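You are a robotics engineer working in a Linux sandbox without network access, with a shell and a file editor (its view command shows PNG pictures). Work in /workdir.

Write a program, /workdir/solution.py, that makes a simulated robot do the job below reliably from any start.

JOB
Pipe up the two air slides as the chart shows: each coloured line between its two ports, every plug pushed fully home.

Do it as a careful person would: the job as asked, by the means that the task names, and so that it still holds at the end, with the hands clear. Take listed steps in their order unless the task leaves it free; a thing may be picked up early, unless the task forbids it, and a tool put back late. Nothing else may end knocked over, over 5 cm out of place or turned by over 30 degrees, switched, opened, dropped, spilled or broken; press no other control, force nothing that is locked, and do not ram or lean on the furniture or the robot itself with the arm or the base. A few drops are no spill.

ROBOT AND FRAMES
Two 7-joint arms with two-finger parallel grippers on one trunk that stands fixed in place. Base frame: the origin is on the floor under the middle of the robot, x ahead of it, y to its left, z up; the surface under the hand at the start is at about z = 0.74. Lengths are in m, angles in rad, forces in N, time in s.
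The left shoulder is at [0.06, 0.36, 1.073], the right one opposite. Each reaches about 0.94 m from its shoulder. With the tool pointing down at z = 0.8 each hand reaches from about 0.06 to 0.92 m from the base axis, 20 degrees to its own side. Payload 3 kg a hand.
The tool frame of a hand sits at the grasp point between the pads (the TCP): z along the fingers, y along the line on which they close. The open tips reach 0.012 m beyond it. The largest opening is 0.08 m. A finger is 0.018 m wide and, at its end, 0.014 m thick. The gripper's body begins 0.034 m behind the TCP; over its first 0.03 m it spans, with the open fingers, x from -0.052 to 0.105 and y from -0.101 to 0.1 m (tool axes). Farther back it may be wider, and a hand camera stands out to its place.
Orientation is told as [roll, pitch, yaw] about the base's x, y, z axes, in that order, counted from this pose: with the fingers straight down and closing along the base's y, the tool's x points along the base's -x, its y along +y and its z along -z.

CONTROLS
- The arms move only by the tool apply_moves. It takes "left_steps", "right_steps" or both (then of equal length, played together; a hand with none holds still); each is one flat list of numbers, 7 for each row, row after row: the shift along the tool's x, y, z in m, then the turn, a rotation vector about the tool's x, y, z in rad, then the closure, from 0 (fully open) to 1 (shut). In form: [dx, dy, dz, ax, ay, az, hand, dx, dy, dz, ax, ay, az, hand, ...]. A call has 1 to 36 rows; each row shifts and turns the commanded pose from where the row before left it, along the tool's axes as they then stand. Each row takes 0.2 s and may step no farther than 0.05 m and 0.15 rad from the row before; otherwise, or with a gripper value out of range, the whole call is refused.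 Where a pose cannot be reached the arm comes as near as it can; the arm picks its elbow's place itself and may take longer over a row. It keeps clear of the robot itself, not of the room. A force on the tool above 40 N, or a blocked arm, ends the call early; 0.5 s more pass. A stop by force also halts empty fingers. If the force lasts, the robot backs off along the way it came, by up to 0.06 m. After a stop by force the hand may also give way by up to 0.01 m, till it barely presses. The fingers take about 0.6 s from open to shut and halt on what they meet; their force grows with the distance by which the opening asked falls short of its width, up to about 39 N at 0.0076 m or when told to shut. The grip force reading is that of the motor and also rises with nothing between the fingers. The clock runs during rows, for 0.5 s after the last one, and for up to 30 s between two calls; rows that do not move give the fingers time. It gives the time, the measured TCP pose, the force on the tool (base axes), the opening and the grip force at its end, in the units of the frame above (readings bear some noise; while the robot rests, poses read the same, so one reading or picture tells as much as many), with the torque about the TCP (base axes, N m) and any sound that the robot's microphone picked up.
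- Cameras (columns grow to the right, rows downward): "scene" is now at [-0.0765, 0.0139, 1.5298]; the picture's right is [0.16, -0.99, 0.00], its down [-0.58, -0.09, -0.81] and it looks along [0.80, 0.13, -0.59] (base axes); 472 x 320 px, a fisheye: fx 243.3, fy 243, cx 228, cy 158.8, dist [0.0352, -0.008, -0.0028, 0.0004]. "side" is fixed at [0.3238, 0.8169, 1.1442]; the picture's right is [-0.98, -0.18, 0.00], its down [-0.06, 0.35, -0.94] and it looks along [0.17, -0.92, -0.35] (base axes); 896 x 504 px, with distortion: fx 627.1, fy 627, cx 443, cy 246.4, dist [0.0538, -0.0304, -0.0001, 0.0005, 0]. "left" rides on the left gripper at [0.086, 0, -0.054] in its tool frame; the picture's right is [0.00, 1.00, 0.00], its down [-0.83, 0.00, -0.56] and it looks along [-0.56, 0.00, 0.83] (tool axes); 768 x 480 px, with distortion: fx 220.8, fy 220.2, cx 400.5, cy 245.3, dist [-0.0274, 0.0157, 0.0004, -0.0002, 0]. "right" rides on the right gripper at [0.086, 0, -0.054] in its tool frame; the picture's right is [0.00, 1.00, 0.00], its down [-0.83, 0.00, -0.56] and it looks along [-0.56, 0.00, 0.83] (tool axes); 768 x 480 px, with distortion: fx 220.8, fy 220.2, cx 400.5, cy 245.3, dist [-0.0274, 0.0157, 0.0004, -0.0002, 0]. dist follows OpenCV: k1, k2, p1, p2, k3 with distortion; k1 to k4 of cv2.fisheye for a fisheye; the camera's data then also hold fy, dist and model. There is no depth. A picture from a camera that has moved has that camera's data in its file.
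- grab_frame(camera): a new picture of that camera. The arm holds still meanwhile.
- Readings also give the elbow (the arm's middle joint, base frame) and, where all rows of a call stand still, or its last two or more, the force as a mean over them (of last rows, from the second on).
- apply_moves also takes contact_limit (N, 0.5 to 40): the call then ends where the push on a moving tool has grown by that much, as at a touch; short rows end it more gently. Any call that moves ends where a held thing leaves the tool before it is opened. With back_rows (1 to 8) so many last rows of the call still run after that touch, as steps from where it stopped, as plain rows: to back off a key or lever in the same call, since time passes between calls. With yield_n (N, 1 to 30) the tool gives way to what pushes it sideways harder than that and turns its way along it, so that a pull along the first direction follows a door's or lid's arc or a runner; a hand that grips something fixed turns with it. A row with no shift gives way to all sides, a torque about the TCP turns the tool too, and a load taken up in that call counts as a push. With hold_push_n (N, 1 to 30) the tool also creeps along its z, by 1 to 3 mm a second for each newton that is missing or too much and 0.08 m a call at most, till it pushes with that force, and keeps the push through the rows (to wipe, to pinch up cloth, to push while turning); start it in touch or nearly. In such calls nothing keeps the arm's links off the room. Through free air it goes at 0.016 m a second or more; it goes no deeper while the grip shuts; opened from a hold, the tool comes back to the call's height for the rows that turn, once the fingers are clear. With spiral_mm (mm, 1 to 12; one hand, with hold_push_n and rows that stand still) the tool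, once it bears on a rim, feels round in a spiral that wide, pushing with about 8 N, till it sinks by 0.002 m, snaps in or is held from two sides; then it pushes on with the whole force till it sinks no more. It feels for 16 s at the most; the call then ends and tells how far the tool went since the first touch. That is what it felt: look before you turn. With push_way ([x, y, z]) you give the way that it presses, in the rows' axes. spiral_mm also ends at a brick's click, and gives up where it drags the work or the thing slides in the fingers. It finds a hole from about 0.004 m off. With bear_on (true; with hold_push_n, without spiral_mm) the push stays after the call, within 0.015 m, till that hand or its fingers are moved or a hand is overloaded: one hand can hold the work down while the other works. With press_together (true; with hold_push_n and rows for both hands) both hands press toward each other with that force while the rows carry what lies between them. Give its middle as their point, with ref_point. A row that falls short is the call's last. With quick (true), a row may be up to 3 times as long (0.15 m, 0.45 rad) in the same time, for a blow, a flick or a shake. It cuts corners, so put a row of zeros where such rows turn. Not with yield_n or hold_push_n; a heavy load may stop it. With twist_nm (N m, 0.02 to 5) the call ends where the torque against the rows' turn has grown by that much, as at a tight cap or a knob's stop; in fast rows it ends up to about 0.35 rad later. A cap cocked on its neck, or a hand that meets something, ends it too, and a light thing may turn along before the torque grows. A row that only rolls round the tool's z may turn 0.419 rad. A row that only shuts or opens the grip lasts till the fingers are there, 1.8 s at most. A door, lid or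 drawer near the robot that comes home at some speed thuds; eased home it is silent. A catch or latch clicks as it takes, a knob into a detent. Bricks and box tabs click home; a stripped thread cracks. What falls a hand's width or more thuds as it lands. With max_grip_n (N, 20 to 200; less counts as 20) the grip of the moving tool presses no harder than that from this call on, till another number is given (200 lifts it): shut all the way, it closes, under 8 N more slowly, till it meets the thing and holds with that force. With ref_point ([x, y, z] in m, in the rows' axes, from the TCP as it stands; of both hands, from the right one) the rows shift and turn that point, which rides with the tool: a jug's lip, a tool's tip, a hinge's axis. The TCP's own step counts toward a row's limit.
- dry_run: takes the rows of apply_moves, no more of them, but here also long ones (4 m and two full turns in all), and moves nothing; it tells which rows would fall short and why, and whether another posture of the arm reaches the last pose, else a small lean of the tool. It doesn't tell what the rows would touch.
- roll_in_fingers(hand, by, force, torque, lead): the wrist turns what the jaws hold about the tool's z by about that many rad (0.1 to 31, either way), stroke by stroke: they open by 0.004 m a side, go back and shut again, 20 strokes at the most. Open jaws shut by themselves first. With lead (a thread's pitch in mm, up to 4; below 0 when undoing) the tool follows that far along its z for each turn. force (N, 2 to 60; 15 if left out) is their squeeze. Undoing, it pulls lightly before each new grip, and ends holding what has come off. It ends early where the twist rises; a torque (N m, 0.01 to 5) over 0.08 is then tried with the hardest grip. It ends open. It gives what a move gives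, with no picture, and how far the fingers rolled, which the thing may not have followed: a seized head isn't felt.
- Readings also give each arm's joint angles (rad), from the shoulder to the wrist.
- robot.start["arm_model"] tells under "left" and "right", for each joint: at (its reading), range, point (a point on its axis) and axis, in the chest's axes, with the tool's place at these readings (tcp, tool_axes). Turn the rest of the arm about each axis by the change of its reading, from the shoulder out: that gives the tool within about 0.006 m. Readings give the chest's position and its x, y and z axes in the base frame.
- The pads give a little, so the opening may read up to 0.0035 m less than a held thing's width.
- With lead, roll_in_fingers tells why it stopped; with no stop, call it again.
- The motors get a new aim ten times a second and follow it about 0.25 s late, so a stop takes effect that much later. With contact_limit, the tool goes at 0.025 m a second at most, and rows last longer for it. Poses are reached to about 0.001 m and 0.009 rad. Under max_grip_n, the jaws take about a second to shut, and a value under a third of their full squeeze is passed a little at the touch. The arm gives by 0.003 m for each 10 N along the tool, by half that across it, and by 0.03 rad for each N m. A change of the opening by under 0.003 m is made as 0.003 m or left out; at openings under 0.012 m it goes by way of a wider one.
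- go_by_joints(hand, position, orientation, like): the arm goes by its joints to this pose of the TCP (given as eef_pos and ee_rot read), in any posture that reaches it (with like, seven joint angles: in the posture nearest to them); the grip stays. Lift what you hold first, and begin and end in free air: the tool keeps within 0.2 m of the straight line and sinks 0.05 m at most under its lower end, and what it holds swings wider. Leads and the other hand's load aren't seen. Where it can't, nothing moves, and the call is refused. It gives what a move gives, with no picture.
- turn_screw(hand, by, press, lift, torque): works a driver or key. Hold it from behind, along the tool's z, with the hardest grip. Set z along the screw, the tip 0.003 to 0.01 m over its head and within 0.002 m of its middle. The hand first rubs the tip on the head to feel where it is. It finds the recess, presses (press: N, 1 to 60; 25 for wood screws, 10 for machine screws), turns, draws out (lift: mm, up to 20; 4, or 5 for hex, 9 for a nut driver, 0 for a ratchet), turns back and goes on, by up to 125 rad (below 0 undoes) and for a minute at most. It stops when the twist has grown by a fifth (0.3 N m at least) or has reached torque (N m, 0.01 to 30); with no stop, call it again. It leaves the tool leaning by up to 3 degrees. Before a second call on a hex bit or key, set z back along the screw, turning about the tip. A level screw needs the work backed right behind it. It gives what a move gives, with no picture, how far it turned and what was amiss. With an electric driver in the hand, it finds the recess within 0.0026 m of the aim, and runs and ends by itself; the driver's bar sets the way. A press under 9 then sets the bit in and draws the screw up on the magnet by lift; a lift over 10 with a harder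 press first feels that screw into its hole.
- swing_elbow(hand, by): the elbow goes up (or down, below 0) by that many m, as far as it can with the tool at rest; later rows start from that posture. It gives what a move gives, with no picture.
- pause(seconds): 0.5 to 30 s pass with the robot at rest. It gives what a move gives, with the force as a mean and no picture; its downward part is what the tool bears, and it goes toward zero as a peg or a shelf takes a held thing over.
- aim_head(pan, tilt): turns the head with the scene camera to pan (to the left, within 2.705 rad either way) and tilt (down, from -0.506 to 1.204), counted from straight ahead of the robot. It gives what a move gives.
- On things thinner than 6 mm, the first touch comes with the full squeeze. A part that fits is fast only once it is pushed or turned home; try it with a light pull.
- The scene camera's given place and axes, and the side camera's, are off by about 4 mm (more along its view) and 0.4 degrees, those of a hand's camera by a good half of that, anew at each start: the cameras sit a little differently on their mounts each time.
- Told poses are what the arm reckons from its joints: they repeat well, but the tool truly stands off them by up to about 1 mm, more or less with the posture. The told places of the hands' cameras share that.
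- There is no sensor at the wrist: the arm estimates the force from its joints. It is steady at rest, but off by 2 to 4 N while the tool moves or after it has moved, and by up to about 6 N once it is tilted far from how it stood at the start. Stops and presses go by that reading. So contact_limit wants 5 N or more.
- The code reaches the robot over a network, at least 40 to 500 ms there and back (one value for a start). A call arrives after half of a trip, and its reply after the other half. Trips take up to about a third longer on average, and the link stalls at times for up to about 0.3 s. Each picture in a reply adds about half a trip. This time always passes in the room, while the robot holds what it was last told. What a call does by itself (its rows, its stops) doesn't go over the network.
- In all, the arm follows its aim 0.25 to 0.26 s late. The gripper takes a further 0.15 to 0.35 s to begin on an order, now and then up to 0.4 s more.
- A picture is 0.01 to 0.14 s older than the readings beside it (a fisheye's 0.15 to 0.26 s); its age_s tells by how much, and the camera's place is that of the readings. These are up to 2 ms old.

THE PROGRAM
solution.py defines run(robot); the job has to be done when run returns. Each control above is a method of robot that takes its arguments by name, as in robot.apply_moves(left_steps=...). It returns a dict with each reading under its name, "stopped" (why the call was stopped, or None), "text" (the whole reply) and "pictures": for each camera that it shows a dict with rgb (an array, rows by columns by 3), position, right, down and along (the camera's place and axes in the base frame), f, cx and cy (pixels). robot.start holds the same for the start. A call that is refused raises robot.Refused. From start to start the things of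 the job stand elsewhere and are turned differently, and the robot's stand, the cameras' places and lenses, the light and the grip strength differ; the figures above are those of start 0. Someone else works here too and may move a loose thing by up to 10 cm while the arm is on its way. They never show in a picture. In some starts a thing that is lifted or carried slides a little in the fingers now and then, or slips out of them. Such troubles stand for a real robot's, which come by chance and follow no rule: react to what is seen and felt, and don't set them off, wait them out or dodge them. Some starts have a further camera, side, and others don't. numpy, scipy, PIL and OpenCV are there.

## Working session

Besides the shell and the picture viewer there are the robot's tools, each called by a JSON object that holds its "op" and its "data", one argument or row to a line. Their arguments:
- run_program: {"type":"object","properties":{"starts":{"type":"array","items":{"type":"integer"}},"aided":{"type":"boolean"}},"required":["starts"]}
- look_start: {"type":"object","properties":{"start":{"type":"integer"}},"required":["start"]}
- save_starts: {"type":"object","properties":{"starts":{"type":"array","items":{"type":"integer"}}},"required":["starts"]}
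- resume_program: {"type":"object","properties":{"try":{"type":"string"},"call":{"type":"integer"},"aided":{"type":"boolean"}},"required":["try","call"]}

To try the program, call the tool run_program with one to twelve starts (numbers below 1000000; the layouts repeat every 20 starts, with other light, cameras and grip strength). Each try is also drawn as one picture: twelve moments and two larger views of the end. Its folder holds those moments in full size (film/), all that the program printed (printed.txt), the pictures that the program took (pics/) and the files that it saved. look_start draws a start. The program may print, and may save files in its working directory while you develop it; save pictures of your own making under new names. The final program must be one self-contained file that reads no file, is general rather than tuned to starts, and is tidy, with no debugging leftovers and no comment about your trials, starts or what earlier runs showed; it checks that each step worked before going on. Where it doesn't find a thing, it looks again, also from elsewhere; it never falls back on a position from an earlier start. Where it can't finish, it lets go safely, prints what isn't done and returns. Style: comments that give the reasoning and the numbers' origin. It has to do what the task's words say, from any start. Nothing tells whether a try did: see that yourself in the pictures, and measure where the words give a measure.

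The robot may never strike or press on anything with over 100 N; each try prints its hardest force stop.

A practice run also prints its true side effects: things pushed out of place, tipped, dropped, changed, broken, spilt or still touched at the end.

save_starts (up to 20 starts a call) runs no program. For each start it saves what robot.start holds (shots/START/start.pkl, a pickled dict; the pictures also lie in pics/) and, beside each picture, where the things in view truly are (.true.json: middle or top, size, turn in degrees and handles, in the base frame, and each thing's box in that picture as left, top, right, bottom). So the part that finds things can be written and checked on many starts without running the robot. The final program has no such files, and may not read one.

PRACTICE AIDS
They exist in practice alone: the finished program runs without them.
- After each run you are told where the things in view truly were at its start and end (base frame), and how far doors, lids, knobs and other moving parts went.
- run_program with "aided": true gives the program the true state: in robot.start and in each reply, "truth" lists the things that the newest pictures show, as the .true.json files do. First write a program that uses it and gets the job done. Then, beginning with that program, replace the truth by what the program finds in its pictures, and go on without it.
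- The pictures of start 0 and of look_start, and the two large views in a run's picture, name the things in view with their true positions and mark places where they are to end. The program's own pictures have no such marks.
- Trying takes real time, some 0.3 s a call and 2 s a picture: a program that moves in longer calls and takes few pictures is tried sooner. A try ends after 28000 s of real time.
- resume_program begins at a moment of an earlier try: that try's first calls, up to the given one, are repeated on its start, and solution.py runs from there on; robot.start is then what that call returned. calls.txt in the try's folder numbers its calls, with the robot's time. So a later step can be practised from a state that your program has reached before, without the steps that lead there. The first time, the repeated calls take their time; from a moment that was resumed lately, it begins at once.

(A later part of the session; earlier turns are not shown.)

```bash
cd /workdir/dev; ls; cat build.sh; wc -l parts/*.py; cat parts/1_head.py parts/2_view.py parts/3_arm.py
```

```text
a.png
b.png
base.py
build.sh
cal0.pkl
calls.py
cam.py
collect_run.py
dec.py
final.py
held.pkl
held.py
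heldset.py
hook.py
lay.pkl
mkheld.py
off.py
parts
parts_009
qual.py
rs.py
scenes.png
seq.py
sol.py
t1.py
t10.py
t11.py
t12.py
t13.py
t14.py
t15.py
t16.py
t17.py
t18.py
t19.py
t2.py
t3.py
t4.py
t5.py
t6.py
t7.py
t8.py
t9.py
wr0.png
wr1.png
cd /workdir/dev; cat parts/*.py hook.py > sol.py; cat parts/*.py | grep -v '^ *note[a-z_]*(' > final.py
if [ "$1" = final ]; then cp final.py ../solution.py; else cp sol.py ../solution.py; fi
python3 -c "import sol, final"
   87 parts/1_head.py
   94 parts/2_view.py
  143 parts/3_arm.py
  112 parts/4_rail.py
   63 parts/5_chart.py
  257 parts/6_plugs.py
  233 parts/7_plan.py
  374 parts/9_run.py
 1363 total
"""Pipe up the two air slides as the chart shows.

The hand cameras find the row of ten ports, read the chart behind it and map the loose
lines.  The plugs are then taken one at a time, in an order that keeps the others
uncovered, measured in the fingers, pushed home and tried with a light pull.

Once the ports are found, all places are in the rail frame: its origin lies on the bench
under the middle of the row, level with the ports' mouths; x points into the ports, y to
the left and z up.  Units are m, rad and N.
"""
import contextlib
import itertools
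from collections import Counter, namedtuple
from functools import cached_property, lru_cache

import cv2
import numpy as np
from scipy import ndimage
from scipy.optimize import least_squares
from scipy.spatial import cKDTree
from scipy.spatial.transform import Rotation

# --- The parts, as measured in calibrated close-ups -----------------------------------
PORT_NAMES = ("slide A OPEN", "slide A SHUT", "valve 1", "valve 2", "valve 3", "valve 4",
              "valve P", "supply AIR", "slide B OPEN", "slide B SHUT")
PORT_HEIGHT = 0.046
PORTS = np.array([(0.0, y, PORT_HEIGHT) for y in
                  (0.293, 0.237, 0.145, 0.095, 0.045, -0.005, -0.055, -0.145, -0.237, -0.293)])
COLLAR_INNER, COLLAR_OUTER = 0.0045, 0.0085      # radii of a port's blue ring
# A plug is a hexagonal body with a stem in front and a brass ferrule behind.  Its pose is
# that of the body's middle, with x toward the stem.
BODY_HALF, BODY_RADIUS, AXIS_HEIGHT = 0.0135, 0.00905, 0.008
STEM_END, FERRULE_END = 0.0255, -0.0223
FERRULE_RADII = (0.0045, 0.0057)
HOME = PORTS - (BODY_HALF - 0.0013, 0, 0)        # a plug that is home presses its collar in
TUBE_LENGTH, TUBE_STEP = 0.39, 0.008             # a tube's course is kept in such steps

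# Hues (degrees) of the lines once the bench is balanced to grey; black goes by darkness.
HUES = {"yellow": 45.0, "red": 3.0, "green": 134.0, "blue": 223.0}
COLOURS = (*HUES, "black")

# --- The robot, from its description ---------------------------------------------------
BENCH_Z = 0.74                                   # rough; the ports tell it exactly
MAX_OPENING = 0.08
TOOL_DOWN = np.diag([-1.0, 1.0, -1.0])
CAMERA_POSITION = np.array([0.086, 0.0, -0.054])                  # in the tool frame
CAMERA_AXES = np.array([(0, 1, 0), (-0.8268, 0, -0.5625), (-0.5625, 0, 0.8268)]).T
PAD_MIDDLE = (0.0047, 0.0021)    # of a dark finger pad: outward of its face, beyond the TCP
FINGER_HALF_WIDTH, FINGER_THICKNESS, FINGER_REACH = 0.009, 0.014, 0.012
SHOULDER = np.array([0.06, 0.36, 1.073])         # the left one
WRIST_BACK, WRIST_REACH = 0.207, 0.77            # from the TCP; from the shoulder, elbow still bent
SIDES = {"left": 1.0, "right": -1.0}
# Leaning back this far keeps the gripper's body off the solenoids and the regulator's knob
# at a port, and still keeps the hand camera 2 cm above the bench when a plug is picked up.
LEAN = 0.42


class Failure(Exception):
    """A step that did not work, and may be tried again."""


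class Stuck(Exception):
    """The job cannot safely go on."""


def turn(axis, angle):
    return Rotation.from_euler(axis, angle).as_matrix()


def tool_axes(lean=0.0, yaw=0.0):
    """Fingers down, their tips swung forward by lean, the whole turned by yaw."""
    return turn("z", yaw) @ turn("y", -lean) @ TOOL_DOWN


def ramp(value, low, high):
    return np.clip((value - low) / (high - low), 0.0, 1.0)


def sample(image, pixels, outside=0.0):
    """Bilinear values of an image at an array of (column, row) places."""
    flat = np.clip(pixels, -1e4, 1e4).astype(np.float32).reshape(-1, 2)
    count = len(flat)
    flat = np.resize(flat, (count // 1024 + 1, 1024, 2))     # remap takes no long rows
    values = cv2.remap(image, flat, None, cv2.INTER_LINEAR, borderValue=outside)
    return values.reshape(-1, *image.shape[2:])[:count].reshape(pixels.shape[:-1] + image.shape[2:])


# ======================================================================================
# Pictures
# ======================================================================================
class View:
    """One picture of a hand camera, placed by its arm's current calibration."""

    def __init__(self, arm, picture):
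        self.arm = arm
        self.rgb = np.asarray(picture["rgb"])
        self.told_position = np.array(picture["position"], float)
        told = np.array([picture["right"], picture["down"], picture["along"]], float).T
        self.told_axes = Rotation.from_matrix(told).as_matrix()
        self.lens = np.array([[picture["f"], 0, picture["cx"]],
                              [0, picture.get("fy", picture["f"]), picture["cy"]], [0, 0, 1.0]])
        self.dist = np.array(picture.get("dist", np.zeros(5)), float)
        tool = self.told_axes @ CAMERA_AXES.T
        self.told_tool = self.told_position - tool @ CAMERA_POSITION, tool
        self.bias = arm.told_pose()[0] - self.told_tool[0]
        self.opening = arm.opening
        self.place()

    def place(self):
        shift, twist = self.arm.mount[:3], self.arm.mount[3:]
        self.position, self.axes = self.arm.to_rail(
            self.told_position + self.arm.bias + self.told_axes @ shift,
            self.told_axes @ Rotation.from_rotvec(twist).as_matrix())
        self.tool = self.arm.to_rail(self.told_tool[0] + self.arm.bias, self.told_tool[1])

    def project(self, points):
        local = (np.asarray(points) - self.position) @ self.axes
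        k1, k2, p1, p2, k3 = self.dist
        depth = np.maximum(local[..., 2], 1e-3)
        x, y = local[..., 0] / depth, local[..., 1] / depth
        r2 = np.minimum(x * x + y * y, 9.0)       # far outside the picture the lens model fails
        gain = 1 + r2 * (k1 + r2 * (k2 + r2 * k3))
        u = x * gain + 2 * p1 * x * y + p2 * (r2 + 2 * x * x)
        v = y * gain + p1 * (r2 + 2 * y * y) + 2 * p2 * x * y
        return np.stack([self.lens[0, 0] * u + self.lens[0, 2],
                         self.lens[1, 1] * v + self.lens[1, 2]], -1)

    def rays(self, pixels):
        flat = cv2.undistortPointsIter(np.asarray(pixels, float).reshape(-1, 1, 2), self.lens,
                                       self.dist, None, None, (cv2.TERM_CRITERIA_COUNT, 30, 0))
        return np.c_[flat.reshape(-1, 2), np.ones(len(flat))] @ self.axes.T

    def at_height(self, pixels, height):
        """Where the pixels' rays come down to a height (very far off if they never do)."""
        rays = self.rays(pixels)
        return self.position + rays * (height - self.position[2]) / np.minimum(rays[:, 2:], -1e-3)

    @cached_property
    def unhidden(self):
        """1 where the picture shows the room, 0 where it shows the gripper itself."""
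        position, axes = self.tool
        half = self.opening / 2
        parts = [list(itertools.product((-0.025, 0.025), (-0.12, 0.12), (-0.031, -0.08)))]
        for side in (-1, 1):                      # a finger thickens from 14 mm to 26 mm
            parts.append([(x, side * (half + y), z) for x in (-0.011, 0.011)
                          for y, z in ((-0.002, 0.014), (0.016, 0.014), (0.0, -0.04), (0.03, -0.04))])
        mask = np.ones(self.rgb.shape[:2], np.float32)
        for corners in parts:
            pixels = self.project(position + np.array(corners) @ axes.T)
            cv2.fillConvexPoly(mask, cv2.convexHull(pixels.astype(np.int32)), 0.0)
        return mask

    @cached_property
    def balanced(self):
        """The picture with the bench under the camera taken as white."""
        rows, columns = np.mgrid[4:self.rgb.shape[0]:8, 4:self.rgb.shape[1]:8].reshape(2, -1)
        rays = self.rays(np.c_[columns, rows])
        steepness = -rays[:, 2] / np.linalg.norm(rays, axis=1)
        bench = steepness >= np.quantile(steepness, 0.75)
        white = np.median(self.rgb[rows[bench], columns[bench]], axis=0)
        return cv2.GaussianBlur((self.rgb / np.maximum(white, 1)).astype(np.float32), (0, 0), 0.6)

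    @cached_property
    def tones(self):
        """The balanced picture with its shadows opened up, for finding edges."""
        return [np.sqrt(self.balanced)]

    @cached_property
    def maps(self):
        """For each colour, how much each pixel looks like it (0 to 1)."""
        hue, saturation, value = cv2.split(cv2.cvtColor(self.balanced, cv2.COLOR_RGB2HSV))
        vivid = ramp(saturation, 0.15, 0.5) * ramp(saturation * value, 0.04, 0.1)
        maps = {}
        for colour, middle in HUES.items():
            off = np.abs((hue - middle + 180) % 360 - 180)
            maps[colour] = vivid * ramp(off, 26.0, 16.0)
        around = cv2.morphologyEx(value, cv2.MORPH_CLOSE, np.ones((61, 61), np.uint8))
        maps["black"] = ramp(value / (around + 1e-3), 0.75, 0.4) * (1 - vivid)
        return {name: (image * self.unhidden).astype(np.float32) for name, image in maps.items()}


# ======================================================================================
# Arms
# ======================================================================================
class Arm:
    """One arm, moved in the rail frame as its own camera sees it."""

    def __init__(self, robot, name):
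        self.robot, self.name, self.side = robot, name, SIDES[name]
        self.rail = np.array([0.0, 0.0, BENCH_Z, 0.0])    # origin and yaw in the base frame
        self.mount = np.zeros(6)                          # the camera's shift and twist
        self.bias = np.zeros(3)                           # told tool less told camera places
        self.reply = robot.start
        # Rows count from the commanded pose, which the readings do not tell, so it is kept.
        self.aim = self.told_pose()
        self.closure = float(np.clip(1 - self.opening / MAX_OPENING, 0, 1))
        self.heard_pop = False                            # a plug was pulled out of its port

    @property
    def opening(self):
        return self.reply[self.name + "_gripper_width"]

    @property
    def force(self):
        return np.array(self.reply[self.name + "_ft_force"]) @ turn("z", self.rail[3])

    def heard(self, sound):
        return any("heard" in line and sound in line for line in self.reply["text"].splitlines())

    def told_pose(self):
        return (np.array(self.reply[self.name + "_eef_pos"], float),
                turn("xyz", self.reply[self.name + "_ee_rot"]) @ TOOL_DOWN)

    def pose(self):
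        return self.to_rail(*self.told_pose())

    def to_rail(self, position, axes):
        back = turn("z", -self.rail[3])
        return back @ (position - self.rail[:3]), back @ axes

    def to_base(self, position, axes):
        forth = turn("z", self.rail[3])
        return self.rail[:3] + forth @ np.asarray(position, float), forth @ axes

    def _rows(self, poses, step):
        """Rows for straight legs through the poses, and the commanded pose after each."""
        position, axes = self.aim
        rows, aims = [], []
        for pose in poses:
            goal, goal_axes = self.to_base(*pose)
            shift, swing = goal - position, Rotation.from_matrix(axes.T @ goal_axes).as_rotvec()
            count = max(1, int(np.ceil(max(np.linalg.norm(shift) / step, np.linalg.norm(swing) / 0.14))))
            for _ in range(count):
                rows.append([*(axes.T @ shift / count), *(swing / count), self.closure])
                position = position + shift / count
                axes = axes @ Rotation.from_rotvec(swing / count).as_matrix()
                aims.append((position, axes))
        return rows, aims

    def _steps(self, rows):
        return {self.name + "_steps": [float(number) for row in rows for number in row]}

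    def move(self, *poses, step=0.045, opening=None, **options):
        """Go through (position, axes) poses; False if something stopped the tool."""
        if opening is not None:
            self.closure = 1 - opening / MAX_OPENING
        rows, aims = self._rows(poses, step)
        for first in range(0, len(rows), 36):
            self.reply = self.robot.apply_moves(**self._steps(rows[first:first + 36]), **options)
            self.heard_pop |= self.heard("pop")
            if self.reply["stopped"] or "out of reach" in self.reply["text"]:
                self.aim = self.told_pose()
                return False
            self.aim = aims[first:first + 36][-1]
        return True

    def stretch(self, position, axes):
        """How far the wrist is from the shoulder in a pose."""
        position, axes = self.to_base(position, axes)
        return np.linalg.norm(position - WRIST_BACK * axes[:, 2] - SHOULDER * (1, self.side, 1))

    def reaches(self, *poses):
        rows, _ = self._rows(poses, 0.1)
        return "every row is in reach" in self.robot.dry_run(**self._steps(rows))["text"]

    def stay(self, count, **options):
        """Rows that stand still, to work the fingers or to push."""
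        return self.move(*[self.to_rail(*self.aim)] * count, **options)

    def shift(self, offset, **options):
        position, axes = self.to_rail(*self.aim)
        return self.move((position + offset, axes), **options)

    def look(self):
        return View(self, self.robot.grab_frame(camera=self.name)["pictures"][self.name])

    def look_from(self, position, axes):
        # Still rows let the arm settle, since a picture is older than the pose told with it.
        self.move(*[(position, axes)] * 2, opening=MAX_OPENING)
        if self.reply["stopped"] and np.linalg.norm(self.force) > 12:
            raise Stuck(f"the {self.name} hand is caught")
        return self.look()

    def look_down(self, x, y):
        """A picture from 0.21 m over (x, y); the finger tips then pass over all the blocks."""
        position, axes = np.array([x + 0.058, y, 0.135]), tool_axes(-0.4)
        while self.stretch(position, axes) > WRIST_REACH and position[0] > x - 0.15:
            position[0] -= 0.01
        return self.look_from(position, axes)

    @property
    def flipped(self):
        """Whether the wrist has rolled over, as it may where it passes through straight."""
        return abs(self.reply[self.name + "_joint angles"][4]) > np.pi / 2

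    @property
    def twisted(self):
        """Whether the posture is a dead end: the elbow drifts sideways from move to move."""
        return self.flipped or abs(self.reply[self.name + "_joint angles"][2]) > 0.8

    def untwist(self):
        position, _ = self.told_pose()
        swing = float(-np.arctan2(*(position - SHOULDER * (1, self.side, 1))[1::-1]))
        note('untwist', self.name, position, self.reply[self.name + "_joint angles"])
        with contextlib.suppress(self.robot.Refused):
            self.reply = self.robot.go_by_joints(hand=self.name, position=position.tolist(),
                                                 orientation=[0.0, 0.0, 0.0],
                                                 like=[swing, 0.2, 0.0, 2.2, 0.0, 0.8, swing])
            self.aim = self.told_pose()
        note('untwisted', self.reply[self.name + "_joint angles"])

    def park(self):
        """Up and out to its own side, clear of the other arm, and with the elbow upright."""
        (x, y, _), axes = self.pose()
        # A flipped wrist only gets up there by leaning back further.
        self.move(((min(x, -0.13), y, 0.23), axes @ turn("y", -0.25 * self.flipped)))
        rest = np.array([0.53, self.rail[1] + 0.56 * self.side, BENCH_Z + 0.23])
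        for attempt in range(3):
            if attempt or self.flipped:
                self.untwist()
            if self.move(self.to_rail(rest, tool_axes())) and not self.twisted:
                return
        if np.linalg.norm(self.told_pose()[0] - rest) > 0.05:
            raise Stuck(f"the {self.name} arm cannot get out of the way")
```

```bash
cd /workdir/dev; cat parts/6_plugs.py
```

```text
# ======================================================================================
# Plugs and tubes
# ======================================================================================
TT=[0.25]
class Prism:
    """A prism or cut pyramid along x, whose outline can be scored against a picture."""

    def __init__(self, sides, ends, radii, rear_only):
        angles = np.arange(sides) * 2 * np.pi / sides
        self.corners = np.array([(x, radius * np.cos(angle), radius * np.sin(angle))
                                 for x, radius in zip(ends, radii) for angle in angles])
        k = np.arange(sides)
        after, before = (k + 1) % sides, (k - 1) % sides
        walls = np.cross(self.corners[after] - self.corners[k], self.corners[k + sides] - self.corners[k])
        self.normals = np.vstack([walls, (-1, 0, 0), (1, 0, 0)])
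        self.offsets = np.sum(self.normals * self.corners[[*k, 0, sides]], axis=1)
        if rear_only:
            self.offsets[:sides] = np.inf
        self.edges = np.r_[np.c_[k, k + sides], np.c_[k, after], np.c_[k + sides, after + sides]]
        self.edge_faces = np.r_[np.c_[k, before], np.c_[k, 0 * k + sides], np.c_[k, 0 * k + sides + 1]]

    def score(self, view, likeness, positions, axes, reach, sharp):
        """For each pose, by how much the likeness drops across the outline (at best 1).

        With sharp, plain contrast counts too: unlike the likeness, it peaks right on an edge.
        """
        eyes = np.einsum("nij,ni->nj", axes, view.position - positions)
        facing = (eyes @ self.normals.T > self.offsets)[:, self.edge_faces]
        outline = facing[..., 0] != facing[..., 1]
        poses, edges = np.nonzero(facing.any(axis=2) if sharp else outline)
        corners = view.project(positions[:, None] + self.corners @ axes.transpose(0, 2, 1))
        start, end = corners[poses, self.edges[edges, 0]], corners[poses, self.edges[edges, 1]]
        length = np.linalg.norm(end - start, axis=1) + 1e-9
        out = (end - start)[:, ::-1] * (1, -1) / length[:, None]
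        out *= reach * np.sign(np.sum(out * (start - corners.mean(axis=1)[poses]), axis=1))[:, None]
        spots = start + np.array([0.2, 0.5, 0.8])[:, None, None] * (end - start)
        probes = np.array([spots - out, spots + out])
        inner, outer = sample(likeness, probes)
        drop = (inner - outer) * outline[poses, edges]
        if sharp:
            contrast = [np.linalg.norm(np.subtract(*sample(tones, probes)), axis=-1) for tones in view.tones]
            drop = 0.3 * drop + np.tanh(np.min(contrast, axis=0) / TT[0])
        return (np.bincount(poses, drop.mean(axis=0) * length, len(positions))
                / (np.bincount(poses, outline[poses, edges] * length, len(positions)) + 1e-9))


WHOLE_PLUG, REAR_FACES = ((Prism(6, (-BODY_HALF, BODY_HALF), (BODY_RADIUS, BODY_RADIUS), rear_only),
                           Prism(10, (FERRULE_END, -BODY_HALF), FERRULE_RADII, rear_only))
                          for rear_only in (False, True))


class Plug:
    def __init__(self, colour, position, axes, quality=0.0):
        self.colour, self.position, self.axes, self.quality = colour, position, axes, quality
        self.yaw = float(np.arctan2(axes[1, 0], axes[0, 0]))
        self.tube = self.along(FERRULE_END)[None, :2]     # seen from above, from the ferrule on

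    def along(self, distance):
        return self.position + np.multiply.outer(distance, self.axes[:, 0])

    def beside(self, places):
        """(x, y) places as distances ahead of the plug's middle and to its left."""
        return (places - self.position[:2]) @ turn("z", self.yaw)[:2, :2]


def apart(plug, other):
    return np.linalg.norm(plug.position - other.position)


def plug_score(views, colour, positions, axes, reach, sharp=False, model=WHOLE_PLUG):
    """How well each pose explains the views; reach is the probes' distance from an edge."""
    (body, ferrule), total = model, 0.0
    for view in views:
        depth = (positions[0] - view.position) @ view.axes[:, 2]
        pixels = max(1.0, reach * view.lens[0, 0] / depth)
        total += body.score(view, view.maps[colour], positions, axes, pixels, sharp)
        total += 0.5 * ferrule.score(view, view.maps["yellow"], positions, axes, pixels, sharp)
    return total / len(views)


def fit_plug(views, guess, spread, model=WHOLE_PLUG, rough=True):
    """Refine a plug's pose by a shrinking random search.

    spread is how far the guess may be off: along, then about the plug's x, y and z.
    """
    random = np.random.default_rng(0)

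    def poses(changes):
        changes = changes * spread
        return (guess.position + changes[:, :3] @ guess.axes.T,
                guess.axes @ Rotation.from_euler("xyz", changes[:, 3:]).as_matrix())

    middle, scatter = np.zeros(6), np.eye(6)
    for reach in (0.003, 0.0025, 0.002, 0.0015, 0.0011, 0.001) * rough + (0.0005,) * 7:
        changes = random.multivariate_normal(middle, scatter, 300 if reach > 0.002 else 120)
        scores = plug_score(views, guess.colour, *poses(changes), reach, reach <= 0.001, model)
        best = changes[np.argsort(0.003 * np.sum(changes ** 2, axis=1) - scores)[:18]]
        scatter = 0.25 * scatter + 0.75 * (best - middle).T @ (best - middle) / len(best)
        middle = best.mean(axis=0)
    positions, axes = poses(middle[None])
    quality = plug_score(views, guess.colour, positions, axes, 0.002, False, model)[0]
    return Plug(guess.colour, positions[0], axes[0], quality)


def fit_held(view, guess):
    """Refine the pose of a plug in the fingers, which the camera sees almost from behind.

    The top face glares and has the collar behind it, so only the rear faces are used: the
    body's gives the place, and the ferrule's offset from it gives the pitch.
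    """
    plug = fit_plug([view], guess, (0.004, 0.0005, 0.003, 0.1, 0.05, 0.02), REAR_FACES)
    flat = guess.axes @ turn("x", Rotation.from_matrix(guess.axes.T @ plug.axes).as_euler("xyz")[0])
    pitches = np.arange(-0.5, 0.51, 0.01)
    axes = Rotation.from_rotvec(np.outer(pitches, guess.axes[:, 1])).as_matrix() @ flat
    positions = plug.along(-BODY_HALF) + BODY_HALF * axes[:, :, 0]
    scores = plug_score([view], guess.colour, positions, axes, 0.0005, True, REAR_FACES)
    best = np.argmax(scores - 0.2 * np.abs(pitches))
    return fit_plug([view], Plug(guess.colour, positions[best], axes[best]),
                    (0.0015, 0.0003, 0.0004, 0.05, 0.02, 0.015), REAR_FACES, rough=False)


class Scene:
    """What a few overlapping views show of the lines in front of the rail."""

    CELL = 0.002

    def __init__(self, views):
        self.views = views
        eyes = np.array([view.position for view in views])
        self.corner = np.array([eyes[:, 0].min() - 0.16, eyes[:, 1].min() - 0.2])
        self.trusted = eyes[:, 1].min() - 0.1, eyes[:, 1].max() + 0.1
        self.grid = np.stack(np.meshgrid(np.arange(self.corner[0], -0.003, self.CELL),
                                         np.arange(self.corner[1], eyes[:, 1].max() + 0.2, self.CELL),
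                                         indexing="ij"), -1)
        # A point in space belongs to a line if every view that shows it has that colour there.
        levels = np.arange(-0.006, 0.06, 0.004)
        slices = [self._slice(level) for level in levels]
        self.shown = np.sum(slices[3][0], axis=0) >= 2
        self.solid, self.height = {}, {}
        for colour in COLOURS:
            stack = np.array([np.where(shown, maps[colour], 1).min(axis=0) * (shown.sum(axis=0) >= 2)
                              for shown, maps in slices])
            weights = ramp(stack, 0.4, 1.0) + 1e-9
            self.solid[colour] = stack.max(axis=0)
            self.height[colour] = np.tensordot(levels, weights, 1) / weights.sum(axis=0)

    def _slice(self, level):
        """Per view, which cells at that height it shows, and their likeness to each colour."""
        points = np.dstack([self.grid, np.full(self.grid.shape[:2], level)])
        shown, maps = [], {colour: [] for colour in COLOURS}
        for view in self.views:
            pixels = view.project(points)
            offset = points - view.position
            shown.append((sample(view.unhidden, pixels) > 0.9) & (np.abs(offset[..., 1]) < 0.3))
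            for colour in COLOURS:
                maps[colour].append(sample(view.maps[colour], pixels) * shown[-1])
            # Black cannot be told from the blocks' dark feet, only from the bench.
            maps["black"][-1] *= view.position[0] - offset[..., 0] * view.position[2] / offset[..., 2] < 0
        return np.array(shown), {colour: np.array(stack) for colour, stack in maps.items()}

    def covers(self, place):
        """Whether the views look down steeply enough on a place to tell things apart."""
        return self.trusted[0] < place[1] < self.trusted[1] and place[0] > self.corner[0] + 0.03

    def best_views(self, place):
        """The two or three views that show a place best."""
        def badness(view):
            around = place + 0.015 * np.array([(1, 1, 0), (1, -1, 0), (-1, 1, 0), (-1, -1, 0)])
            return np.linalg.norm((view.position - place)[:2]) + 1 - sample(view.unhidden, view.project(around)).mean()
        views = sorted(self.views, key=badness)
        return views[:2] + [view for view in views[2:3] if badness(view) < 0.15]

    def at(self, image, places):
        """Values of a top view at (x, y) places."""
        return sample(image.astype(np.float32), ((places - self.corner) / self.CELL)[..., ::-1])

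    def loose_plugs(self, colour, count, seated):
        """Up to count plugs of that colour, other than those seated at the given places."""
        disc = cv2.getStructuringElement(cv2.MORPH_ELLIPSE, (9, 9)).astype(np.float32)
        levels = (AXIS_HEIGHT, 0.02, 0.033, PORT_HEIGHT)      # a plug may hang on other lines
        fills = []
        for level in levels:
            shown, maps = self._slice(level)
            mean = maps[colour].sum(axis=0) / np.maximum(shown.sum(axis=0), 2)
            fills.append(cv2.filter2D(mean, -1, disc / disc.sum()))
        fills = np.array(fills)
        fill = fills.max(axis=0)
        # A tube fills a third of a disc as wide as a plug.
        peaks = np.argwhere((fill == ndimage.maximum_filter(fill, 9)) & (fill > 0.42))
        plugs, tried = [], []
        for row, column in sorted(peaks, key=lambda peak: -fill[tuple(peak)]):
            level = levels[np.argmax(fills[:, row, column] > fill[row, column] - 0.05)]
            spot = np.array([*self.grid[row, column], level])
            if (len(tried) >= count + 3 or not self.covers(spot)
                    or any(np.linalg.norm(spot - other) < 0.017 for other in tried + seated)):
                continue
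            tried.append(spot)
            plug = self._fit_at(colour, spot)
            others = seated + [other.position for other in plugs]
            if plug.quality > 0.5 and all(np.linalg.norm(plug.position - other) > 0.015 for other in others):
                plugs.append(plug)
            if sum(plug.quality > 0.9 for plug in plugs) >= count:
                break
        plugs = sorted(plugs, key=lambda plug: -plug.quality)[:count]
        for plug in plugs:
            if plug.position[2] < AXIS_HEIGHT + 0.004:    # on the bench, which tells it more exactly
                plug.position[2] = AXIS_HEIGHT
            plug.tube = self.follow_tube(plug)
        return plugs

    def _fit_at(self, colour, spot):
        views = self.best_views(spot)
        yaws, shifts = np.meshgrid(np.arange(0, 2 * np.pi, np.pi / 12), (-0.008, -0.004, 0, 0.004, 0.008))
        axes = Rotation.from_euler("z", yaws.reshape(-1, 1)).as_matrix()
        positions = spot + shifts.reshape(-1, 1) * axes[:, :, 0]
        scores = plug_score(views, colour, positions, axes, 0.003)
        # The tube leaves at the back; the stem in front is bare metal.
        for distance, weight in ((FERRULE_END - 0.005, 0.15), (STEM_END + 0.003, -0.15)):
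            scores += weight * self.at(self.solid[colour], (positions + distance * axes[:, :, 0])[:, :2])
        best = np.argmax(scores)
        lying = spot[2] == AXIS_HEIGHT
        spread = (0.003, 0.002, 0.002, 0.15, 0.1, 0.15) if lying else (0.004, 0.003, 0.008, 0.3, 0.4, 0.2)
        return fit_plug(views, Plug(colour, positions[best], axes[best]), spread)

    def follow_tube(self, plug):
        """The tube's course seen from above, for a good half of its length (a beam search)."""
        ridge = cv2.GaussianBlur(self.solid[plug.colour].astype(np.float32), (0, 0), 0.8)
        bends = np.linspace(-0.45, 0.45, 11)
        paths = plug.along(FERRULE_END)[None, None, :2]
        headings, costs = np.array([plug.yaw + np.pi]), np.zeros(1)
        for _ in range(int(0.23 / TUBE_STEP)):
            turned = headings[:, None] + bends
            places = paths[:, -1:] + TUBE_STEP * np.stack([np.cos(turned), np.sin(turned)], -1)
            totals = costs[:, None] + 1.5 * bends ** 2 - self.at(ridge, places)
            keep = np.unravel_index(np.argsort(totals, axis=None)[:200], totals.shape)
            paths = np.concatenate([paths[keep[0]], places[keep][:, None]], axis=1)
            headings, costs = turned[keep], totals[keep]
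        backed = np.flatnonzero(self.at(ridge, paths[0]) > 0.3)
        return paths[0][:min(backed.max(initial=0), int(TUBE_LENGTH / 2 / TUBE_STEP)) + 1]

    def others(self, plug):
        """Points on all the lines, without one plug and its half of the tube."""
        along, across = np.moveaxis(plug.beside(self.grid), -1, 0)
        own = (np.abs(across) < BODY_RADIUS + 0.005) & (np.abs(along) < STEM_END + 0.003)
        own |= cKDTree(plug.tube).query(self.grid, distance_upper_bound=0.01)[0] < 0.009
        points = []
        for colour in COLOURS:
            cells = (self.solid[colour] > 0.55) & (self.grid[..., 0] < -0.01)
            if colour == plug.colour:
                cells &= ~own
            # Specks are ferrules, stems and shadows; a piece of tube is longer.
            labels, _ = ndimage.label(ndimage.binary_dilation(cells), np.ones((3, 3)))
            for label, box in enumerate(ndimage.find_objects(labels), 1):
                if max(labels[box].shape) * self.CELL < 0.022:
                    cells[box] &= labels[box] != label
            points.append(np.c_[self.grid[cells], self.height[colour][cells]])
        return np.vstack(points)
```

```bash
cd /workdir/dev; cat parts/7_plan.py
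```

```text
# ======================================================================================
# How to take a plug
# ======================================================================================
# The fingers come down at aside to the left of position and stand off it by the two gaps.
# A grip is clean if no other line comes between them.
Grip = namedtuple("Grip", "risk position axes gaps aside clean")
GRIP_BEHIND = 0.002      # of the body's middle, so that the fingers stop short of the collar
# The underside of the gripper's body and of the hand camera, in the tool frame.
HAND = np.array([*itertools.product(np.linspace(-0.052, 0.052, 14), np.linspace(-0.101, 0.101, 21), [-0.034]),
                 *itertools.product(np.linspace(0.06, 0.1, 5), np.linspace(-0.025, 0.025, 5), [-0.044])])
FINGER = np.array([(x, out * (FINGER_THICKNESS + 0.25 * max(-z, 0)), z)
                   for x in (-FINGER_HALF_WIDTH, FINGER_HALF_WIDTH) for out in (0, 1)
                   for z in np.linspace(-0.034, FINGER_REACH, 7)])


def hand_has_room(position, axes, gaps, home):
    """Whether the gripper clears the blocks and the plugs that are home."""
    points = np.vstack([HAND, FINGER + (0, gaps[0], 0), (FINGER + (0, gaps[1], 0)) * (1, -1, 1)])
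    x, y, z = (position + points @ axes.T).T
    # The collars, the blocks' faces and the solenoids rise in three steps; 2 mm are spared.
    top = np.select([x > 0.015, x > 0.0075, x > -0.002], [0.13, 0.083, 0.058], -1.0)
    top[np.abs(y) > PORTS[0, 1] + 0.05] = -1.0
    for port in home:
        over = (x > HOME[port, 0] + FERRULE_END) & (np.abs(y - HOME[port, 1]) < BODY_RADIUS + 0.002)
        radius = np.where(x > HOME[port, 0] - BODY_HALF, AXIS_HEIGHT, FERRULE_RADII[1])
        top = np.where(over, np.maximum(top, PORT_HEIGHT + radius), top)
    return bool((z > top).all())


def over_bench(lean):
    """Height of the TCP when the fingers touch the bench."""
    return FINGER_REACH * np.cos(lean) + FINGER_HALF_WIDTH * abs(np.sin(lean))


def grip_point(plug):
    """Where the TCP takes a plug: as low as it can with 2 mm to spare under the fingers."""
    position = plug.along(-GRIP_BEHIND)
    position[2] = max(over_bench(LEAN) + 0.002, position[2] + 0.006)
    return position


def plan_grip(position, axes, half_width, others, aside=0.0):
    """The gaps with which the fingers least land on other lines or take them in."""
    x, y, z = ((others - position) @ axes).T
    # Slack tubes that hang higher than a plug are met where the fingers come down, and are
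    # then only brushed aside.
    y = y - aside * ((others[:, 2] > position[2] + 0.011) & (others[:, 0] < -0.045))
    weight = ramp(np.abs(x), 0.015, 0.009) * ramp(z, 0.018, 0.013) / 20   # a crossing has 20 points
    thickness = FINGER_THICKNESS + 0.25 * np.maximum(-z, 0)
    spare = np.arange(0.002, 0.02, 0.001)
    risk, strays, gaps = 0.0, 0.0, []
    for out in (y, -y):
        beyond = out - half_width - spare[:, None]
        under = ramp(beyond, -0.003, 0) * ramp(beyond - thickness, 0.003, 0)
        between = (out > 0) * ramp(beyond, 0, -0.003)
        risks = (under + 2 * between) @ weight + ramp(spare, 0.004, 0.001) + 5 * np.abs(spare - 0.008)
        best = np.argmin(risks)
        risk, strays = risk + risks[best], strays + between[best] @ weight
        gaps.append(half_width + spare[best])
    return Grip(risk, position, axes, gaps, aside, strays < 0.2)


def body_grips(plug, others):
    """Ways to take a plug by its body; the closing fingers turn it by up to 0.4 rad."""
    for off, aside in itertools.product(np.arange(-0.4, 0.41, 0.1), (0.0, -0.03, 0.03, -0.05, 0.05)):
        half_width = BODY_RADIUS * np.cos(off) + (BODY_HALF + GRIP_BEHIND) * abs(np.sin(off))
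        grip = plan_grip(grip_point(plug), tool_axes(LEAN, plug.yaw + off), half_width, others, aside)
        yield grip._replace(risk=grip.risk + 1.5 * off ** 2 + 6 * abs(aside))


def tube_grips(plug, heights, others):
    """Ways to pinch a plug's tube, best near the plug, with the hand upright."""
    for index in range(2, min(len(plug.tube) - 1, 20)):
        dx, dy = plug.tube[index - 1] - plug.tube[index + 1]
        position = np.array([*plug.tube[index], max(heights[index], over_bench(0) + 0.001)])
        for off, aside in itertools.product((0.0, -0.4, 0.4), (0.0, -0.03, 0.03)):
            yaw = (np.arctan2(dy, dx) + off + np.pi / 2) % np.pi - np.pi / 2
            grip = plan_grip(position, tool_axes(0.0, yaw), 0.003 + 0.01 * abs(off), others, aside)
            yield grip._replace(risk=grip.risk + 0.5 * abs(off) + 6 * abs(aside) + 4 * index * TUBE_STEP)


# ======================================================================================
# Which plug next
# ======================================================================================
def drape(plug, mate, mate_is_home):
    """How a line comes to lie when one plug is held: both plugs, each with half the tube.

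    The tube is springy, so it is taken as a Bezier curve of the right length.  A loose mate
    keeps its place, as far as the tube lets it, and turns with the curve.
    """
    start, end = plug.along(FERRULE_END)[:2], mate.along(FERRULE_END if mate_is_home else 0.0)[:2]
    length = TUBE_LENGTH - (0.0 if mate_is_home else FERRULE_END)
    if not mate_is_home:
        end = start + (end - start) * min(1, 0.85 * length / (np.linalg.norm(end - start) + 1e-9))
    t = np.linspace(0, 1, 40)[:, None]
    for bow in np.arange(0.04, 0.3, 0.01):
        first = start - bow * plug.axes[:2, 0]
        second = end - bow * mate.axes[:2, 0] if mate_is_home else 0.75 * first + 0.25 * end
        course = (1 - t) ** 3 * start + 3 * t * (1 - t) * ((1 - t) * first + t * second) + t ** 3 * end
        if np.linalg.norm(np.diff(course, axis=0), axis=1).sum() > length:
            break
    plug = Plug(plug.colour, plug.position, plug.axes)
    mate = Plug(mate.colour, mate.position if mate_is_home else np.r_[end, AXIS_HEIGHT],
                turn("z", np.arctan2(*(end - second)[::-1])))
    plug.tube, mate.tube = course[:20], course[:19:-1]
    return plug, mate


def passes(plug, y, mate):
    """Whether a plug on its way to y passes over its mate, which winds a loop into the tube."""
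    return (plug.position[1] - mate.position[1]) * (y - mate.position[1]) < 0


def hindrance(plug, other):
    """How much another plug and its half of a tube are in the way of taking a plug."""
    def nearness(places, scale):
        gaps = np.maximum(np.abs(plug.beside(places)) - 0.015, 0)
        return np.exp(-np.sum(gaps ** 2, axis=1).min() / scale ** 2)

    # A tube that lies on the bench is seen exactly, and the fingers can step round it.
    lying = other.quality > 0 and other.position[2] < PORT_HEIGHT / 2
    body = other.along(np.linspace(STEM_END, FERRULE_END, 6))[:, :2]
    if lying:
        return 0.6 * max(nearness(other.tube, 0.012), nearness(body, 0.02))
    return nearness(other.tube, 0.02) + nearness(body, 0.025)


def awkwardness(plug):
    """What it costs that a plug is turned far from the ports' way, or is too near the blocks."""
    yaw = np.sign(plug.yaw) * max(0, abs(plug.yaw) - 0.3)
    cramped = not hand_has_room(grip_point(plug), tool_axes(LEAN, yaw), (0.015, 0.015), ())
    return 0.3 * min(plug.yaw ** 2, 4) + 0.8 * cramped


# Where the hand goes and how far it turns, and how the line's two plugs then lie.
Spot = namedtuple("Spot", "cost place swing plug mate")


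class Plan:
    """What it costs to take each loose plug once certain ports have been served.

    ends gives each port its plug, loose or home.
    """

    def __init__(self, ends, home):
        self.ends, self.home = ends, frozenset(ends).intersection(home)
        self.waiting = frozenset(ends) - self.home
        self.mates = {a: b for a, b in itertools.permutations(ends, 2) if ends[a].colour == ends[b].colour}
        self._foreseen, self._share, self._rest = map(lru_cache(None), (self._foreseen, self._share, self._rest))

    def _foreseen(self, port, moved, mate_moved):
        mate = self.mates[port]
        plug, other = (Plug(self.ends[end].colour, HOME[end], np.eye(3)) if seated else self.ends[end]
                       for end, seated in ((port, moved), (mate, mate_moved)))
        if moved:
            return drape(plug, other, mate_moved or mate in self.home)[0]
        return drape(other, plug, port in self.home)[1] if mate_moved else plug

    def _share(self, port, turned, other, moved, mate_moved):
        plug = self._foreseen(port, False, turned)
        return awkwardness(plug) if other == port else hindrance(plug, self._foreseen(other, moved, mate_moved))

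    def to_take(self, port, done=()):
        return sum(self._share(port, self.mates[port] in done, other, other in done, self.mates[other] in done)
                   for other in self.ends)

    def to_serve(self, port, done):
        y, mate, seated = PORTS[port, 1], self.mates[port], self.home.union(done)
        # A finished line that spans most of its length is pulled out by a hand that works there.
        taut = any(PORTS[end, 1] > y > PORTS[self.mates[end], 1] and self.mates[end] in seated
                   and PORTS[end, 1] - PORTS[self.mates[end], 1] > 0.75 * TUBE_LENGTH for end in seated)
        loops = mate not in seated and passes(self.ends[port], y, self.ends[mate])
        return self.to_take(port, done) + 0.7 * taut + 1.0 * loops

    def _from(self, port, done):
        return self.to_serve(port, done) + self._rest(done | {port})

    def _rest(self, done):
        return min((self._from(port, done) for port in self.waiting - done), default=0.0)

    def order(self, put_off):
        """The cheapest order of the ports; put_off gives each a cost for going first."""
        order = [min(self.waiting, key=lambda port: self._from(port, frozenset()) + put_off(port))]
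        while len(order) < len(self.waiting):
            done = frozenset(order)
            order.append(min(self.waiting - done, key=lambda port: self._from(port, done)))
        note('plan', ' '.join('%d:%.1f' % (port, self.to_serve(port, order[:i])) for i, port in enumerate(order)))
        return order

    def total(self, order):
        order = [port for port in order if port in self.waiting]
        return sum(self.to_serve(port, order[:index]) for index, port in enumerate(order))

    def to_move_aside(self, order):
        """The ports whose plugs the first step would cover or cramp, and that can lie better."""
        for index, port in enumerate(order[1:], 1):
            if (self.to_take(port, order[:index]) > 0.55 and self.to_take(port, order[:1]) > self.to_take(port) + 0.15
                    and self.free_spot(order, port, self.ends[port].position[:2], 0.16).cost
                    < self.total(order) - self.to_take(port) - 0.1):
                yield port

    def free_spot(self, order, port, hold, farthest):
        """Where to take the point at which a line is held, for its plug to lie free in its turn."""
        plug, mate = self.ends[port], self.mates[port]
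        lead = plug.position[:2] - hold
        length = np.linalg.norm(lead)
        heading = np.arctan2(lead[1], lead[0]) if length > 0.02 else plug.yaw
        spots = []
        for back in itertools.product(np.linspace(-farthest, farthest, 9), np.linspace(-farthest, farthest, 17)):
            place, way, yaw = hold - back, np.linalg.norm(back), 0.0
            if length > 0.055:      # on so much tube the plug no longer turns with the hand but trails
                trail = np.arctan2(back[1], back[0])
                yaw = trail + 2 * np.arctan(np.tan((heading - trail) / 2) * np.exp(-way / length))
            laid = Plug(plug.colour, np.r_[place, AXIS_HEIGHT] + length * turn("z", yaw)[:, 0], turn("z", yaw))
            span = np.linalg.norm(place - self.ends[mate].position[:2]) + length
            # At 0.13 m from the ports the hand has room to turn; a tube cannot push its plug.
            cost = (0.6 * way + 40 * (laid.position[0] + 0.13) ** 2 + 4 * (length > 0.055 and lead @ back < 0)
                    + 5 * ramp(span / TUBE_LENGTH, 0.92, 1.08) + passes(plug, laid.position[1], self.ends[mate]))
            spots.append(Spot(cost, place, (yaw - heading + np.pi) % (2 * np.pi) - np.pi, laid, None))
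        best = Spot(np.inf, *[None] * 4)
        for spot in sorted(spots, key=lambda spot: spot.cost)[:70]:
            # Let go, the plug swings halfway to where its tube wants it.
            wanted = drape(self.ends[mate], spot.plug, False)[1].yaw
            laid = Plug(plug.colour, spot.plug.position, turn("z", (spot.plug.yaw + wanted) / 2))
            laid, other = drape(laid, self.ends[mate], mate in self.home)
            then = Plan({**self.ends, port: laid, mate: other}, self.home)
            cost = spot.cost + then.total(order) + 0.3 * then.to_take(port)
            if cost < best.cost:
                best = spot._replace(cost=cost, plug=laid, mate=other)
        note('spot', port, hold, round(length, 3), best.place, round(best.swing, 2), round(best.cost, 2), 'was', round(self.total(order), 2))
        return best
```

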